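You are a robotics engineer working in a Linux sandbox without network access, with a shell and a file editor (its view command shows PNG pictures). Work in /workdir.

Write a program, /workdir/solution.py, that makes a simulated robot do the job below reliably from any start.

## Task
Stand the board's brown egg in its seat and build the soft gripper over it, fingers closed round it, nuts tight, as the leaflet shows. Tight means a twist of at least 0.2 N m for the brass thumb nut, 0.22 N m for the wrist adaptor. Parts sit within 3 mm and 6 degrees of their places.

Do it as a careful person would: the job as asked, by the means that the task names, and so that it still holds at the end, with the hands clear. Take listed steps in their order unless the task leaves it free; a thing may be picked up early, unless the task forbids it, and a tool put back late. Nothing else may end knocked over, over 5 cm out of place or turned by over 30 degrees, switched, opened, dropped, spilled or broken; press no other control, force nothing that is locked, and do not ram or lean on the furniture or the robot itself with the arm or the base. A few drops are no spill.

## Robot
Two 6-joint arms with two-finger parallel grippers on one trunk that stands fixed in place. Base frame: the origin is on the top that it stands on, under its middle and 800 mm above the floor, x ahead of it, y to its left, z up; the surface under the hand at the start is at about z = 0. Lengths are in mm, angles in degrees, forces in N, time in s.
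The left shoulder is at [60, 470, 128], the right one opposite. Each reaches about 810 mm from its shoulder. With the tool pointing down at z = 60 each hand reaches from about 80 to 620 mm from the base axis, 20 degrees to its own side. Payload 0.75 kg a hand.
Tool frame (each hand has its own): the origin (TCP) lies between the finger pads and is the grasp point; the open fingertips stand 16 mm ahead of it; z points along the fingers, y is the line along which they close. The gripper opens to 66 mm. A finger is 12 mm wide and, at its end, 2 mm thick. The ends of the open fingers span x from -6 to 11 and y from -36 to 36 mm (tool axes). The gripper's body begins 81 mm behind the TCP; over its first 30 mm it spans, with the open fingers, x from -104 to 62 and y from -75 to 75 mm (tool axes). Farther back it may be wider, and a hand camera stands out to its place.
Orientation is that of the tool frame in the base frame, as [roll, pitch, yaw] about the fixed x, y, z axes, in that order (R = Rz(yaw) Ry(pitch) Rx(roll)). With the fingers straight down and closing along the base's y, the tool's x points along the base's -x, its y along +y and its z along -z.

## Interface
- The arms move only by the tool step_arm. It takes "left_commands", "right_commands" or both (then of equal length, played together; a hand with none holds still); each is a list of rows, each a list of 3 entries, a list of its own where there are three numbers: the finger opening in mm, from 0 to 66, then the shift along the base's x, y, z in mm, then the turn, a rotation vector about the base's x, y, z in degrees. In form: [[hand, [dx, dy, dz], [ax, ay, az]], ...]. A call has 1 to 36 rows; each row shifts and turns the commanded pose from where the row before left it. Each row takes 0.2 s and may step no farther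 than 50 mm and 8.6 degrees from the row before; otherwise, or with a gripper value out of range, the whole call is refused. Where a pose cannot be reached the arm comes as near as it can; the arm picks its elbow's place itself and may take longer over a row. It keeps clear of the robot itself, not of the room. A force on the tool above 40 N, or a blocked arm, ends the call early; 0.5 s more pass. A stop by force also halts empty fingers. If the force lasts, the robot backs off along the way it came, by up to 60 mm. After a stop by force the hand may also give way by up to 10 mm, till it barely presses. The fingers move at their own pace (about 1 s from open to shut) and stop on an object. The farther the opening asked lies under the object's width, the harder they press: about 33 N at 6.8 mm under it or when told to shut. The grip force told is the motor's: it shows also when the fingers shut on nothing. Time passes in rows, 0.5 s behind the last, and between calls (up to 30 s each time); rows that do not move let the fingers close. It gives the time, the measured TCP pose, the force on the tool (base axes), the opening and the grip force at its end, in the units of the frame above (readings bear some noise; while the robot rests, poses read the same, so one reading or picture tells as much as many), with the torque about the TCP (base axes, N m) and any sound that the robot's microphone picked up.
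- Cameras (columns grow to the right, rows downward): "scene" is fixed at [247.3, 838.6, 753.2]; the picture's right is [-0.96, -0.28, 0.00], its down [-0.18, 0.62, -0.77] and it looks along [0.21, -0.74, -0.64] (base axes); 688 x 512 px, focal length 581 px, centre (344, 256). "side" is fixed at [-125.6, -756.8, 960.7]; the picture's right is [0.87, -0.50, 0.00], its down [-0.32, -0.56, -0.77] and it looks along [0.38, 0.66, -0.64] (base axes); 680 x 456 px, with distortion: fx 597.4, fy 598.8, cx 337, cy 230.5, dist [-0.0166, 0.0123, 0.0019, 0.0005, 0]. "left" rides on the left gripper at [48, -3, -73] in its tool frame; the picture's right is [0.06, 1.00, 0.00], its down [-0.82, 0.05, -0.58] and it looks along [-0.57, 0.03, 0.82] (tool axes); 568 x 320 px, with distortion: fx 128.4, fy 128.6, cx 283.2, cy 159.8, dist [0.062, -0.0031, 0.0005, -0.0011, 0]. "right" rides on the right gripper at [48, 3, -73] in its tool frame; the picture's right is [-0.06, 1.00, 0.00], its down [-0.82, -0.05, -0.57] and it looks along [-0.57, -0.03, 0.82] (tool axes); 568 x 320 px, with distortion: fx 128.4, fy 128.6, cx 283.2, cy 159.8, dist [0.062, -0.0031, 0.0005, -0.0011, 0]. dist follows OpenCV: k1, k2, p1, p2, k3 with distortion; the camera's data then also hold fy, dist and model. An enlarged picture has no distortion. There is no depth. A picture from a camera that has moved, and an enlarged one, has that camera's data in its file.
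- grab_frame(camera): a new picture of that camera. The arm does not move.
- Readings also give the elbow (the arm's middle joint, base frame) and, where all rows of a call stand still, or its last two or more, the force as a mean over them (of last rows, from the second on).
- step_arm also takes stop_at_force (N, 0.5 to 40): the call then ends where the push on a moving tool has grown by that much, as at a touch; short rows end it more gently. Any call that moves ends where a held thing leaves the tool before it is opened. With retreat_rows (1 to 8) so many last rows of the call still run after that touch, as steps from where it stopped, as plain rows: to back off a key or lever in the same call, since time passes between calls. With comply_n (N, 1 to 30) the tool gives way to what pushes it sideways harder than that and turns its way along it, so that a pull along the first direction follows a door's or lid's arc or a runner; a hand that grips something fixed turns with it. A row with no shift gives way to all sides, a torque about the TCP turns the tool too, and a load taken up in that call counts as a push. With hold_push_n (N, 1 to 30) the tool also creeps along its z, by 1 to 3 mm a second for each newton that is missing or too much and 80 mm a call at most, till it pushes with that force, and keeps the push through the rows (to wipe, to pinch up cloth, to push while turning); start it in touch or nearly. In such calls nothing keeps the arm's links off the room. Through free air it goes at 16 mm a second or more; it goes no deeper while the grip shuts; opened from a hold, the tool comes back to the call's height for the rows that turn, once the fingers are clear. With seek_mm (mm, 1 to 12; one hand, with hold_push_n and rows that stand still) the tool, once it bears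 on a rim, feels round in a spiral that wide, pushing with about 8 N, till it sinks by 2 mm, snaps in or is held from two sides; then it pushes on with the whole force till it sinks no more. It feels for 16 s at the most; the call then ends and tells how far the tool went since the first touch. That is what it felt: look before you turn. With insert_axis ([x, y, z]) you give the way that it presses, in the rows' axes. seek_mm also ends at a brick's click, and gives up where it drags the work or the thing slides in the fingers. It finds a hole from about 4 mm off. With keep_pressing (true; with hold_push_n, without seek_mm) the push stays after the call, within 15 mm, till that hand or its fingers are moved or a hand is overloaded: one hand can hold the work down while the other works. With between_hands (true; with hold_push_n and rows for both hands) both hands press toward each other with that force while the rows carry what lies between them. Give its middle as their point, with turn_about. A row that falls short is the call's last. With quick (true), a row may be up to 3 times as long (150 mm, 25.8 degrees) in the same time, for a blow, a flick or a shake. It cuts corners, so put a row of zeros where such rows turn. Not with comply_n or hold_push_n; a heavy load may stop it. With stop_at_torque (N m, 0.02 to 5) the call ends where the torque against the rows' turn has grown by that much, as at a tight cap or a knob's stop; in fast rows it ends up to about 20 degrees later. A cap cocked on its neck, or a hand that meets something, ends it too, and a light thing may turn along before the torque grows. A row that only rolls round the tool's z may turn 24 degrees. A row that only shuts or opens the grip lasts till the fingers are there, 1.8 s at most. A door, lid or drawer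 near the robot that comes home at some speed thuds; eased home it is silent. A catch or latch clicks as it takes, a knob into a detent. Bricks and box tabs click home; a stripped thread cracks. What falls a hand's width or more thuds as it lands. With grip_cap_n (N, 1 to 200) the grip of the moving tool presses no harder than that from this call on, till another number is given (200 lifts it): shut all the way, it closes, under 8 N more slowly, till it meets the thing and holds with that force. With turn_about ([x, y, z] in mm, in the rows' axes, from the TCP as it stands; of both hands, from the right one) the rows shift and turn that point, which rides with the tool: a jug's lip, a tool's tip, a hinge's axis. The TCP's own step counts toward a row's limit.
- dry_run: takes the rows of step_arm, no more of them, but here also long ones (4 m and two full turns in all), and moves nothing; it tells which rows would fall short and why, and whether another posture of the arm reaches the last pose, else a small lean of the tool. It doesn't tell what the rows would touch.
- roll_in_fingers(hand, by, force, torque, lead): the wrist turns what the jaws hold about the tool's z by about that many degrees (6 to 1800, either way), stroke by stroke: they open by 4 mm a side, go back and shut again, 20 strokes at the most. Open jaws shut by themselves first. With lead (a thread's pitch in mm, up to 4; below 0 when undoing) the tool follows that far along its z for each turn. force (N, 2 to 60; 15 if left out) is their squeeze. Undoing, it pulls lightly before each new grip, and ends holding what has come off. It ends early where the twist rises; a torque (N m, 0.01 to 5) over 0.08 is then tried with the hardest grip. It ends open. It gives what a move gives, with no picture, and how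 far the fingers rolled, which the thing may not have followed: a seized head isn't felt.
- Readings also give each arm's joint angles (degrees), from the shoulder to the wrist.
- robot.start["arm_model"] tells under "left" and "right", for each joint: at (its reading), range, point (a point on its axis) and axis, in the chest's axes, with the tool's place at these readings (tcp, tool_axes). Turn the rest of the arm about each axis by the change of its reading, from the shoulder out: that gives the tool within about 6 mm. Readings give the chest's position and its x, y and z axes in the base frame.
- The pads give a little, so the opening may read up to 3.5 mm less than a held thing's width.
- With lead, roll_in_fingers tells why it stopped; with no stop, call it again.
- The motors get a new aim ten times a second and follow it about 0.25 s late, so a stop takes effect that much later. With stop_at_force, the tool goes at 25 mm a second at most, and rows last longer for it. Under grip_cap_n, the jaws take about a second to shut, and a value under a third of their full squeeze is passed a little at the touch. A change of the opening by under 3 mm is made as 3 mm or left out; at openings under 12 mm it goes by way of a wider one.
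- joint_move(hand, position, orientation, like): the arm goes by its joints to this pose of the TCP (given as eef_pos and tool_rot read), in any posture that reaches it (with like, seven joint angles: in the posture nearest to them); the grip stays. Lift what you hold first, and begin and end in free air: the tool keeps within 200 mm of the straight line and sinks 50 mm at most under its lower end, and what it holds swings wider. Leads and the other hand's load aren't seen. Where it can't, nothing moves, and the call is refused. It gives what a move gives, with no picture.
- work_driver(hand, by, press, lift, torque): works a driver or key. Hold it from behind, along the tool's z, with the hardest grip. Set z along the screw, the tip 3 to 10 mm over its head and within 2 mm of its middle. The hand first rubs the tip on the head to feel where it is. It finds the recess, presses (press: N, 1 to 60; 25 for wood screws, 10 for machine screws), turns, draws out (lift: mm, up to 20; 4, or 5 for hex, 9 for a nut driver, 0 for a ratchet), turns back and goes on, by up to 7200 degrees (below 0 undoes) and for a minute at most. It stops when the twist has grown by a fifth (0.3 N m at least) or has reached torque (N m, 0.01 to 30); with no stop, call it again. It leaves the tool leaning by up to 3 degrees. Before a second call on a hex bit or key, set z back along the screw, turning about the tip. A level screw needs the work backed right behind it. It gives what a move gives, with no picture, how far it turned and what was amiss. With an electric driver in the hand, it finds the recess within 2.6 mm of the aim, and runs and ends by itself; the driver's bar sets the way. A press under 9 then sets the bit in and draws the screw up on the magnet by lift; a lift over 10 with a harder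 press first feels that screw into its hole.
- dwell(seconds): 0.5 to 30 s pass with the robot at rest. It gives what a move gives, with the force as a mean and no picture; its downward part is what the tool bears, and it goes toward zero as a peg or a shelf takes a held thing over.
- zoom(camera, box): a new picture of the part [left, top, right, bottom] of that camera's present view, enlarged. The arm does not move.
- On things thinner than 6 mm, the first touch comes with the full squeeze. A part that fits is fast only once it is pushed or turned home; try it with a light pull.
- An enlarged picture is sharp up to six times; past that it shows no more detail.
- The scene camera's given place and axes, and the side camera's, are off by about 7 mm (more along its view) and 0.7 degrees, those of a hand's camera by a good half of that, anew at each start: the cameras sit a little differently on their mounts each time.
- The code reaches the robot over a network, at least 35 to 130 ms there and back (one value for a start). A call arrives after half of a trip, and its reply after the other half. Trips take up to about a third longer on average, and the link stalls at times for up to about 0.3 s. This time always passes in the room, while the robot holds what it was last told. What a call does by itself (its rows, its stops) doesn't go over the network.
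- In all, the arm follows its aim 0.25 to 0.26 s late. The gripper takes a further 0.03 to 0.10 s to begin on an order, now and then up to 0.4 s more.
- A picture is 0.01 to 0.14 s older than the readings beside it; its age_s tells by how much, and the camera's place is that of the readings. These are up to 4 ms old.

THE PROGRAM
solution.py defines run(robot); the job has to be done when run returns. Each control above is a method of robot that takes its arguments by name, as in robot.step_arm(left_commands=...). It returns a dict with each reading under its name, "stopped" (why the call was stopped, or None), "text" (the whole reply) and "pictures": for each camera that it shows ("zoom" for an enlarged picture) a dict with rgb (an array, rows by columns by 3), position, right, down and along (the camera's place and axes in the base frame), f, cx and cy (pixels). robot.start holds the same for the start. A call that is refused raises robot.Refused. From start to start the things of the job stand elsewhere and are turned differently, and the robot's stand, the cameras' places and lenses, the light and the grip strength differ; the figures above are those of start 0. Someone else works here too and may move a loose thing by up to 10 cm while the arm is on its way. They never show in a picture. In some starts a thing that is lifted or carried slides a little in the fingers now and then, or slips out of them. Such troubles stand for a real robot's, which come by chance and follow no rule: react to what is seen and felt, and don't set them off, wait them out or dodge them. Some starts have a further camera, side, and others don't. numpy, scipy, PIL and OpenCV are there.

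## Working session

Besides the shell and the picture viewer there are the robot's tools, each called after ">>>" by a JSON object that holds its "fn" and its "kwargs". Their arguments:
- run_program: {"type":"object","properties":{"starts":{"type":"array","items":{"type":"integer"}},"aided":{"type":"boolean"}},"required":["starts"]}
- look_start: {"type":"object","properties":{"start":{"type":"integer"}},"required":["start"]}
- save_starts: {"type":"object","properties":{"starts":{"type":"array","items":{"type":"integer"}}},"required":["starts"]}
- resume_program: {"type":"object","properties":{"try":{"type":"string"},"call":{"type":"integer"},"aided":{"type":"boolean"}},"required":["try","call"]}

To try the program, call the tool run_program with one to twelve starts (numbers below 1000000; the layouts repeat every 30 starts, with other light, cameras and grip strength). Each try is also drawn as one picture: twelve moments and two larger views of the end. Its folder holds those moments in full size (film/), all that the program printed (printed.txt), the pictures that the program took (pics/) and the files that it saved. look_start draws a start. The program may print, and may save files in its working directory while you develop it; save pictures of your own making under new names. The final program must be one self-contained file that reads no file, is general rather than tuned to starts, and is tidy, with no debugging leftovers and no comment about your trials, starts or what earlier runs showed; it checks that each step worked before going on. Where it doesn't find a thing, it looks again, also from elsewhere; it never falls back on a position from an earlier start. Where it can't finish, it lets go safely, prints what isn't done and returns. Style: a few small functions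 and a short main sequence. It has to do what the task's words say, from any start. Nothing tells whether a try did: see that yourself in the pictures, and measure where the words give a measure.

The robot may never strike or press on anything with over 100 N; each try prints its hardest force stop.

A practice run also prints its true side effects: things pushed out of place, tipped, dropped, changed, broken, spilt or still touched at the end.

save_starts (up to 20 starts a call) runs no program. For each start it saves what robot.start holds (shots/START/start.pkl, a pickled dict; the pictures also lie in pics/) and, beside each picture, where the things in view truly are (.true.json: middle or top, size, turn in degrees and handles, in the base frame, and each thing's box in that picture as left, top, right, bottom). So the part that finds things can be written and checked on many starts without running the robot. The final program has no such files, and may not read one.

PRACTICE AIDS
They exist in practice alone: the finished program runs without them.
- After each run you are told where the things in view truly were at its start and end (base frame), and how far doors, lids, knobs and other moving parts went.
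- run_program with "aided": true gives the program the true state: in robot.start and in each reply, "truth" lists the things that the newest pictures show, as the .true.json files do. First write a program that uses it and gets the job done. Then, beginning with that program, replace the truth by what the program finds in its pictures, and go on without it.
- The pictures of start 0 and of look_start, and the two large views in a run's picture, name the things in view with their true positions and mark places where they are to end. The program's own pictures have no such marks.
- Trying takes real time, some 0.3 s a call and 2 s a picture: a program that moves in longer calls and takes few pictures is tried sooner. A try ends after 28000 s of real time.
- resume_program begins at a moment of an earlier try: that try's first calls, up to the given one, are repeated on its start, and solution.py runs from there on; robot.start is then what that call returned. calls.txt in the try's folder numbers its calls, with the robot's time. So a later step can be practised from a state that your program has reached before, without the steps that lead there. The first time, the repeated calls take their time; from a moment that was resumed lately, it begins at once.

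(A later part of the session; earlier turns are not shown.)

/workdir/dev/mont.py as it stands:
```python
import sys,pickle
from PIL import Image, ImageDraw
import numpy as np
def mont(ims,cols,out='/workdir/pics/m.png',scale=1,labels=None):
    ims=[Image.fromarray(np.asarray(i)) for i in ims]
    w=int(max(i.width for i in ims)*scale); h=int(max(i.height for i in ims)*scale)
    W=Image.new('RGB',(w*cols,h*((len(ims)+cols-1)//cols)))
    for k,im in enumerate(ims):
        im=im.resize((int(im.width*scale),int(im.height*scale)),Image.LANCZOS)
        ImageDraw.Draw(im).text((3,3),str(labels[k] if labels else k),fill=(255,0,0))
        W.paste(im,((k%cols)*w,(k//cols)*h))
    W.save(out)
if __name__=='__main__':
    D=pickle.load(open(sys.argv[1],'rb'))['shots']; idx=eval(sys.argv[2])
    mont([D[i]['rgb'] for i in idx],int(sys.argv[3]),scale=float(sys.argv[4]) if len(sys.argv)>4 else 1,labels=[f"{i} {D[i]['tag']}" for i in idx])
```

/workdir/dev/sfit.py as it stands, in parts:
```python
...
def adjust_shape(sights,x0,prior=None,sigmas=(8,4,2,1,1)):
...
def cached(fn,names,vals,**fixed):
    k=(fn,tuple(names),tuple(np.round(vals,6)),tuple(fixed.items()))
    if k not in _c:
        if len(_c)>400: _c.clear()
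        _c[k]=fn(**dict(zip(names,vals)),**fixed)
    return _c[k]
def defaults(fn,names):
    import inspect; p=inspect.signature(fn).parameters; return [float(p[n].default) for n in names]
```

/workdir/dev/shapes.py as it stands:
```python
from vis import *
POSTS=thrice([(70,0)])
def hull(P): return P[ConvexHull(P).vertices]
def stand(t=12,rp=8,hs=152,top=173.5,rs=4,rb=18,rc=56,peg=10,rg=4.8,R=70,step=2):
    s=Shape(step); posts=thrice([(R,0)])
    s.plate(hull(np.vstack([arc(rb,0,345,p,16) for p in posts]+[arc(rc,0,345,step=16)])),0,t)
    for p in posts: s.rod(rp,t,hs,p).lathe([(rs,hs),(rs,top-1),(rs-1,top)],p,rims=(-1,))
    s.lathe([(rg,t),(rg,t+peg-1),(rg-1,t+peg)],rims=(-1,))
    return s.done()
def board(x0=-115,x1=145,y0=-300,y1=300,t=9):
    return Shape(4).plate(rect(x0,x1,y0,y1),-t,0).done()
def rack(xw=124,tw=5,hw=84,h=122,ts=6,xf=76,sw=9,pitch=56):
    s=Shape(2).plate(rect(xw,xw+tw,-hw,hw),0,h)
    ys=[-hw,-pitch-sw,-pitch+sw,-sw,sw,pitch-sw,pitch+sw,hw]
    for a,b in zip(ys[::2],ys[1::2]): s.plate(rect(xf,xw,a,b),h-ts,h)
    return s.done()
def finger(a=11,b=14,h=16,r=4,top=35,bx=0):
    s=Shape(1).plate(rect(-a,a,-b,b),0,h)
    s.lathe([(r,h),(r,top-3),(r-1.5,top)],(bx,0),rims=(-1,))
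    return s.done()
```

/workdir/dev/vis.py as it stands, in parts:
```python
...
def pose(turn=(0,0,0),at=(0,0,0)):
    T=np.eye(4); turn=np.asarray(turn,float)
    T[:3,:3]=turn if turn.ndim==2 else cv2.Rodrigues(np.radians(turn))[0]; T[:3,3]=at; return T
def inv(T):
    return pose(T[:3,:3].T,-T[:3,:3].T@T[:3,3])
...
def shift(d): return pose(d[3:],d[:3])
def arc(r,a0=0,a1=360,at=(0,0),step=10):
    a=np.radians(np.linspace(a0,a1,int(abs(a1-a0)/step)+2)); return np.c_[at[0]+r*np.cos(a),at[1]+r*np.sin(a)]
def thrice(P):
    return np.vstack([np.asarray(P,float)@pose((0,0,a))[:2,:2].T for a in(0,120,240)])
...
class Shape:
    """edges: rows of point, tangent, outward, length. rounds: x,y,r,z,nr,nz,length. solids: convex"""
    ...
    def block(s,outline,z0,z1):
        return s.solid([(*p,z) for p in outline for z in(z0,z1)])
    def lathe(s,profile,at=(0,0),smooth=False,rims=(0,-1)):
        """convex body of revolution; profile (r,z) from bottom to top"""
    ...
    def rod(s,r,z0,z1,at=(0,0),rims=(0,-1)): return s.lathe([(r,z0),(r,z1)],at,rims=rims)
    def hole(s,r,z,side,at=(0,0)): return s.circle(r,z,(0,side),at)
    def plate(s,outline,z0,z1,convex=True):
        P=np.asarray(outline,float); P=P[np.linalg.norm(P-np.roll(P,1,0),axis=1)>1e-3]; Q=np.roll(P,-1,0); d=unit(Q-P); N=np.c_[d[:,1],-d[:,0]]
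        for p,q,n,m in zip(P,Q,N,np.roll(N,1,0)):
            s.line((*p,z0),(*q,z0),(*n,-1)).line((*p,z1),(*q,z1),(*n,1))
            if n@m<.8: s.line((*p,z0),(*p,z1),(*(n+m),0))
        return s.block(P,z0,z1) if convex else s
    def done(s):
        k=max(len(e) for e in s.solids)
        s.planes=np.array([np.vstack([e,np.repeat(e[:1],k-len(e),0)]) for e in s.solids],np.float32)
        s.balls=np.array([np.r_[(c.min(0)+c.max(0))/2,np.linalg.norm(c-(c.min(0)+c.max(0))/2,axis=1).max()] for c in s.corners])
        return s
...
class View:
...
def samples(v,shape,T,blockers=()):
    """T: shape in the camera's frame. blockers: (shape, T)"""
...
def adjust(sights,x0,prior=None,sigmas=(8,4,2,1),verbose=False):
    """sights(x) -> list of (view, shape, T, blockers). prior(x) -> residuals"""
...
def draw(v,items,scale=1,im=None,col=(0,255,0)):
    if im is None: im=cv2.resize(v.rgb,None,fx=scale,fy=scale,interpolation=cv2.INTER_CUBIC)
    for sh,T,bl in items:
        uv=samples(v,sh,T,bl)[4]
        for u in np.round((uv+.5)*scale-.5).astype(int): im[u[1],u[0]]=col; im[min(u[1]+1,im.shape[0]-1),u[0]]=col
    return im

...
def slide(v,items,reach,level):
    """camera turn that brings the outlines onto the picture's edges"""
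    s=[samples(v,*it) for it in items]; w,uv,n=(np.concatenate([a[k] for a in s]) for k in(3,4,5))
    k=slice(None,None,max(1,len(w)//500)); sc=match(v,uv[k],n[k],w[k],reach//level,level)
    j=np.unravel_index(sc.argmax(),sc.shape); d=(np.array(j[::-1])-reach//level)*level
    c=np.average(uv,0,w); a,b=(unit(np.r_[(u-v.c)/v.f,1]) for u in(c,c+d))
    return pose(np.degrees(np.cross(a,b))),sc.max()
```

View /workdir/pics/m.png

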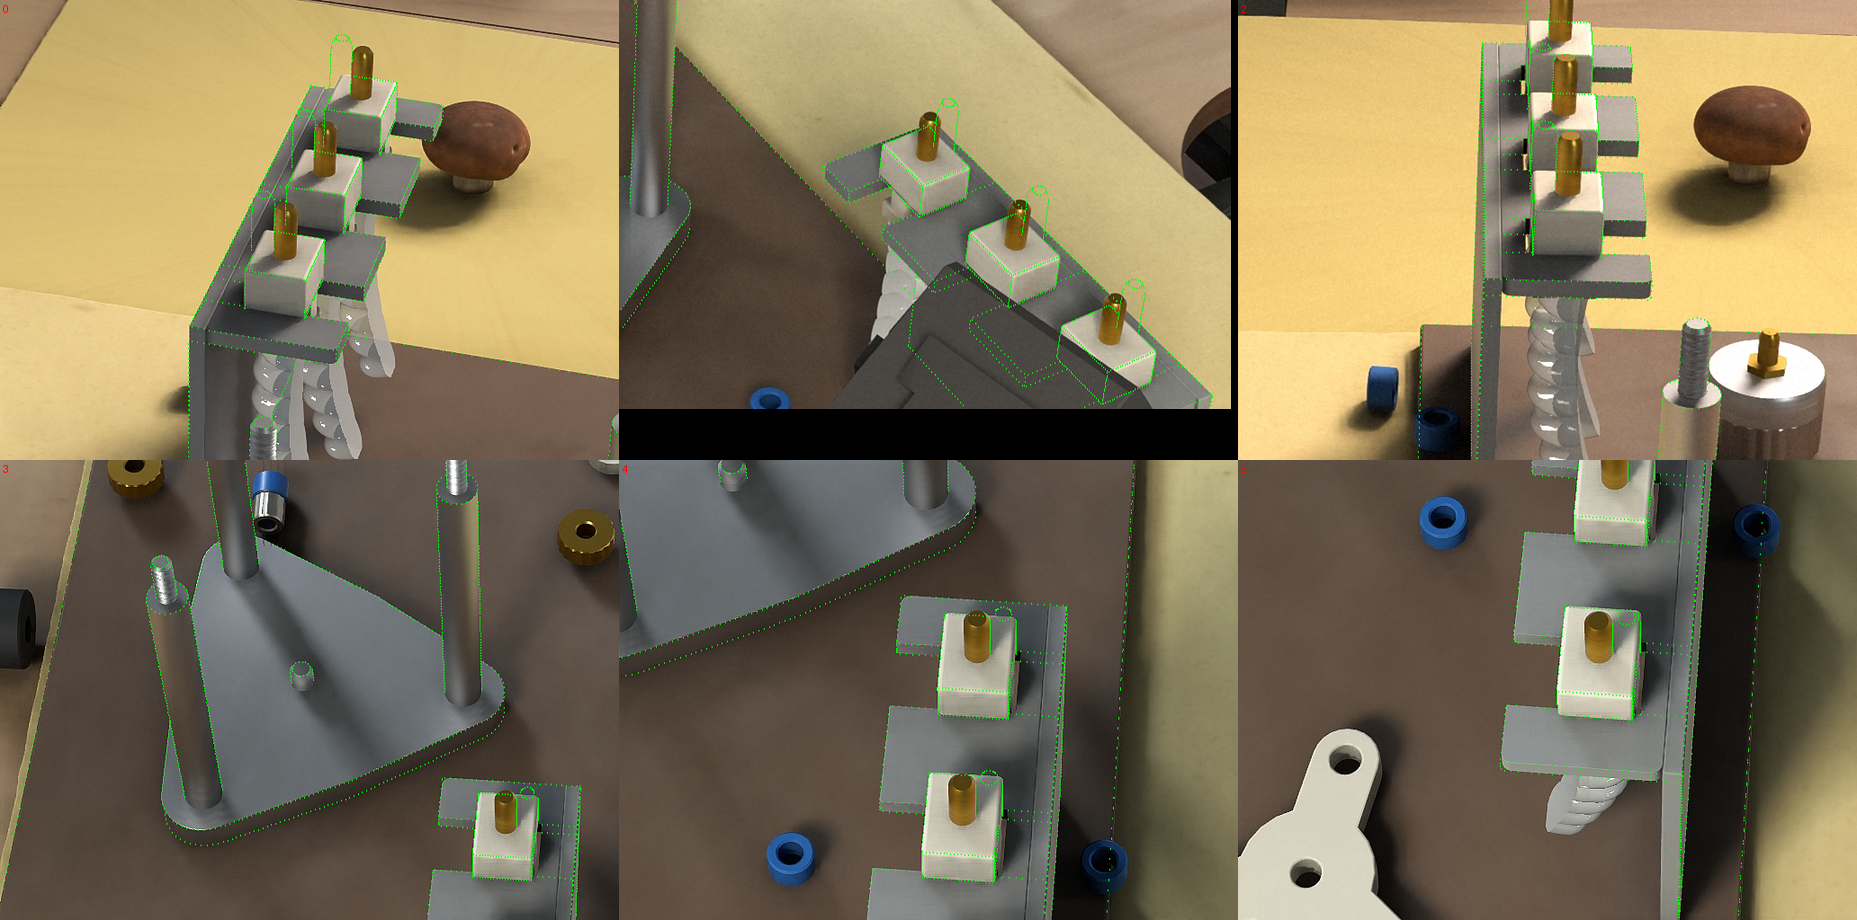

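```bash
cd /workdir/dev; python3 - <<'EOF'
s=open('shapes.py').read()
s=s.replace('hs=152,top=173.5','hs=152,top=174').replace('t=9):','t=8):').replace('xw=124,tw=5,hw=84,h=122,ts=6,xf=76,sw=9','xw=120,tw=6,hw=85,h=122,ts=6,xf=74,sw=11.25').replace('a=11,b=14','a=10.7,b=13.5')
s+='''
def nut(rb=8,hb=5,r=12.8,h=15,rh=4.4):
    return Shape(.7).rod(rb,0,hb).rod(r,hb,h).hole(rh,h,1).hole(rh,0,-1).done()
def ring(r=8,h=10,rh=4.6):
    return Shape(.5).rod(r,0,h).hole(rh,h,1).hole(rh,0,-1).done()
def seat(r=18,h=28,ri=16,rh=5.2):
    return Shape(1).rod(r,0,h).hole(ri,h,1).hole(rh,0,-1).done()
def coupling(r0=7.3,hm=14,r=8,h=26,rh=4,rt=3):
    return Shape(.6).rod(r0,0,hm).rod(r,hm,h).hole(rt,h,1).hole(rh,0,-1).done()
def adaptor(r=21,h=28,hk=18,rx=6.6,hx=32,rb=3.5,top=45,rk=21):
    return Shape(1).rod(rk,0,hk).rod(r,hk,h,rims=(-1,)).rod(rx,h,hx).lathe([(rb,hx),(rb,top-2),(rb-1,top)],rims=(-1,)).hole(4.4,0,-1).done()
def egg(r=21.5,L=57,k=.12,k2=0):
    a=np.linspace(.04,np.pi-.04,70); c=-np.cos(a)
    return Shape(1.5).lathe(np.c_[r*np.sin(a)*(1-k*c+k2*c*c),L/2*(1+c)],smooth=True,rims=()).done()
def manifold(R=40,r=11,rd=22,h=12,rh=4.7,rc=4.5):
    x=np.sqrt(rd*rd-r*r); a=np.degrees(np.arcsin(r/rd)); s=Shape(1.5)
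    s.plate(thrice(np.vstack([arc(r,-90,90,(R,0),21),arc(rd,a,120-a,step=16)])),0,h,False).block(arc(rd,0,330,step=31),0,h)
    for t in(0,120,240):
        Q=pose((0,0,t))[:2,:2].T; s.block(np.vstack([arc(r,-90,90,(R,0),46),[(0,r),(0,-r)]])@Q,0,h)
        s.hole(rh,h,1,np.array([R,0])@Q).hole(rh,0,-1,np.array([R,0])@Q)
    return s.hole(rc,h,1).hole(rc,0,-1).done()
def palm(r=12,rd=38,h=10,ws=8,wt=17,sb=31,te=56,ch=3,rh=4.7,rb=9,hb=36,rs=4,top=58):
    s=Shape(1.5); a=np.degrees(np.arcsin(r/rd)); b=np.degrees(np.arcsin(wt/rd)); Q=pose((0,0,60))[:2,:2].T
    half=np.array([(np.sqrt(rd*rd-wt*wt),-wt),(te,-wt),(te,-ws-ch),(te-ch,-ws),(sb,-ws)])
    fork=np.vstack([half,half[::-1]*[1,-1]])@Q
    s.plate(thrice(np.vstack([arc(r,-90,90,(70,0),21),arc(rd,a,60-b),fork,arc(rd,60+b,120-a)])),0,h,False).block(arc(sb,0,330,step=31),0,h)
    for t in(0,120,240):
        K=pose((0,0,t))[:2,:2].T; s.block(np.vstack([arc(r,-90,90,(70,0),46),[(0,r),(0,-r)]])@K,0,h).hole(rh,h,1,np.array([70,0])@K)
        for sg in(1,-1): s.block(np.array([(15,ws),(te-ch,ws),(te,ws+ch),(te,wt),(15,wt)])*[1,sg]@Q@K,0,h)
    return s.rod(rb,h,hb).lathe([(rs,hb),(rs,top-1),(rs-1,top)],rims=(-1,)).done()
'''
open('shapes.py','w').write(s)
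EOF
cat > t3.py <<'EOF'
from shapes import *
from sfit import *
import pickle,time,sys
from mont import mont
D={s:pickle.load(open(f'../runs/006_start{s}/shots.pkl','rb'))['shots'] for s in(0,22,1)}
cams=pickle.load(open('cams006.pkl','rb')); Y={0:100,22:-50,1:0}
def getview(s,i):
    v=View(D[s][i]); k=(s,D[s][i]['cam'])
    if k in cams: v.T=pose(at=(360,Y[s],23))@inv(cams[k])
    return v
def P(c,h,yaw,tilt=0,az=0,off=0): return pose(at=c)@pose((0,0,az))@pose((0,tilt,0))@pose((0,0,yaw))@pose(at=(off,0,-h/2))
jobs={
'palm':(palm,'r rd h ws wt sb te ch rh rb hb rs top',[(0,[13,27,32],P((490,352,52),58,48,off=-13)),(22,[13,32],P((477,202,52),58,5,off=-13)),(1,[13,32],P((501,202,52),58,256,off=-13))]),
'manifold':(manifold,'r rd h rh rc',[(0,[14,7,53],P((280,-65,29),12,180,off=-10)),(22,[55],P((280,-215,29),12,180,off=-10)),(1,[14,9,54],P((376,-286,29),12,49-90,off=-10))]),
'nut':(nut,'rb hb r h rh',[(0,[7,54],P((263,66,30.5),15,0)),(0,[34],P((347,276,30.5),15,0)),(22,[35,4],P((203,67,7.5),15,0,180)),(1,[7],P((478,90,30.5),15,0))]),
'ring':(ring,'r h rh',[(0,[6,7,52],P((413,-22,28),10,0)),(1,[9,10],P((397,-149,28),10,0)),(22,[8],P((518,-304,21.5),10,0,90,174))]),
'seat':(seat,'h ri',[(0,[30],P((219,205,18),28,0,83,185)),(1,[30],P((217,31,18),28,0,90,181))]),
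'coupling':(coupling,'r0 hm h rh',[(0,[36],P((195,256,7),26,0,88,21)),(22,[36],P((190,225,7),26,0,88,-40)),(1,[7,37],P((332,101,30.5),26,0,88,93))]),
'adaptor':(adaptor,'r h hk rx hx rb top rk',[(0,[15,55],P((302,-194,45.5),45,0)),(22,[8,56],P((384,-271,45.5),45,0)),(1,[15,55],P((253,-336,21),45,0,90,-90))]),
'egg':(egg,'L k k2',[(0,[12,26,31],P((342,362,51.5),57,0)),(22,[12,31],P((251,-9,51.5),57,0)),(1,[12,31],P((73,232,20),57,0,100,135))]),
}
ims=[];lab=[]
for name in sys.argv[1:]:
    fn,ns,obs=jobs[name]; ns=ns.split(); sh=fn(); items=[]
    for k,(s,idx,T) in enumerate(obs):
        for i in idx:
            v=getview(s,i); C=inv(v.T)@T; hand=D[s][i]['cam']in('left','right'); best=None
            for alt in([np.eye(4)]+([pose((0,0,60))] if name in('palm','manifold') else [])):
                K,sc=slide(v,[(sh,C@alt,())],90 if hand else 16,3 if hand else 1)
                if best is None or sc>best[0]: best=(sc,K@C@alt)
            C=best[1]; sd=np.array([3,3,3,2,2,2]) if hand else np.array([1,1,1,.3,.3,2])
            x,q,_=adjust(lambda x:[(v,sh,C@shift(x),())],np.zeros(6),lambda x:x/sd,(6,4,2)); items.append((v,C@shift(x),sd,(s,i)))
    n=len(ns); x0=np.r_[defaults(fn,ns),np.zeros(6*len(items))]
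    def sights(x): return [(v,cached(fn,ns,x[:n]),C@shift(x[n+6*k:n+6*k+6]),()) for k,(v,C,*_) in enumerate(items)]
    x,q,info=adjust_shape(sights,x0,lambda x:(x-x0)/np.r_[[1]*n,np.concatenate([i[2]/3 for i in items])],(4,3,2,1.5,1,1))
    print(name,round(q,2),{k:round(v,2) for k,v in zip(ns,x.tolist())},np.round(info['per'],2))
    for s_,it in zip(sights(x),items):
        uv=samples(s_[0],*s_[1:])[4]; c=(uv.min(0)+uv.max(0))/2; r=(uv.max(0)-uv.min(0)).max()*.6; sc=340/(2*r)
        im=draw(s_[0],[s_[1:]],sc); ims.append(cv2.getRectSubPix(im,(340,340),tuple(np.round(c*sc)))); lab.append(it[3])
mont(ims,5,labels=lab)
EOF
python3 t3.py palm manifold adaptor
```

```text
palm 0.82 {'r': 12.0, 'rd': 35.68, 'h': 7.68, 'ws': 6.52, 'wt': 15.96, 'sb': 28.77, 'te': 56.03, 'ch': 4.06, 'rh': 4.6, 'rb': 8.99, 'hb': 31.94, 'rs': 3.97, 'top': 58.0} [0.82 0.83 0.82 0.8  0.84 0.85 0.8 ]
manifold 0.81 {'r': 10.93, 'rd': 21.94, 'h': 11.24, 'rh': 5.08, 'rc': 4.79} [0.64 0.85 0.79 0.88 0.87 0.88 0.85]
adaptor 0.67 {'r': 19.92, 'h': 29.64, 'hk': 17.61, 'rx': 6.75, 'hx': 32.61, 'rb': 3.46, 'top': 44.68, 'rk': 20.97} [0.81 0.64 0.75 0.7  0.74 0.38]
```

View /workdir/pics/m.png

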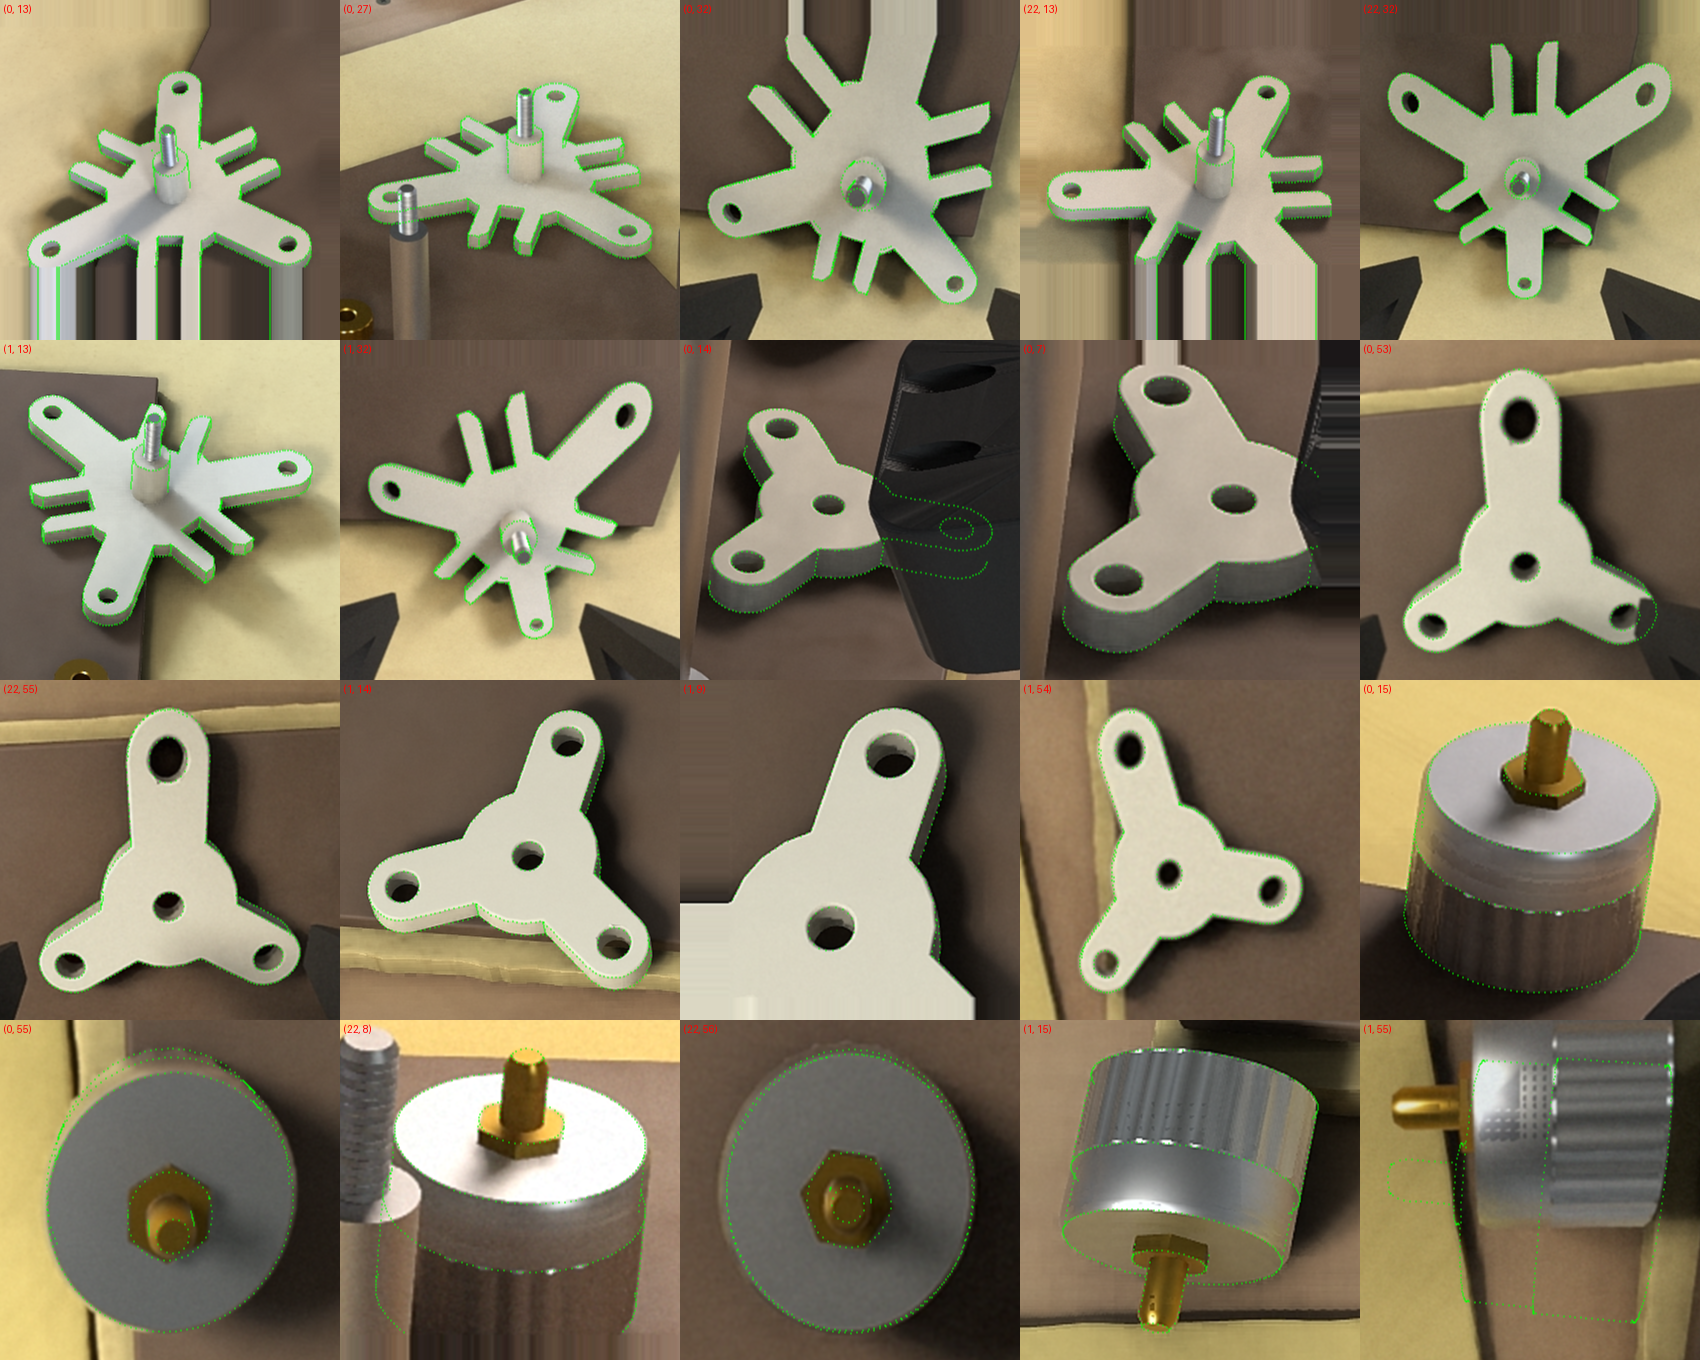

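```bash
cd /workdir/dev; sed -i 's/def palm(.*/def palm(r=12,rd=35.8,h=8,ws=6.5,wt=16,sb=28.8,te=56,ch=4,rh=4.6,rb=9,hb=32,rs=4,top=58):/; s/h=12,rh=4.7,rc=4.5/h=12,rh=5.1,rc=4.8/; s/r=21,h=28,hk=18,rx=6.6,hx=32/r=20,h=30,hk=18,rx=6.7,hx=33/' shapes.py; sed -i 's/340,340/280,280/; s/sc=340/sc=280/; s/mont(ims,5/mont(ims,6/' t3.py; python3 t3.py nut ring seat coupling egg
```

```text
nut 0.84 {'rb': 7.92, 'hb': 5.23, 'r': 12.75, 'h': 14.17, 'rh': 4.3} [0.86 0.82 0.8  0.85 0.87 0.87]
ring 0.86 {'r': 7.97, 'h': 8.83, 'rh': 4.29} [0.88 0.87 0.86 0.87 0.88 0.77]
seat 0.79 {'h': 27.86, 'ri': 17.88} [0.82 0.75]
coupling 0.8 {'r0': 7.43, 'hm': 13.39, 'h': 25.56, 'rh': 4.63} [0.8  0.77 0.79 0.85]
egg 0.79 {'L': 57.01, 'k': 0.09, 'k2': -0.02} [0.82 0.83 0.89 0.88 0.53 0.49 0.77]
```

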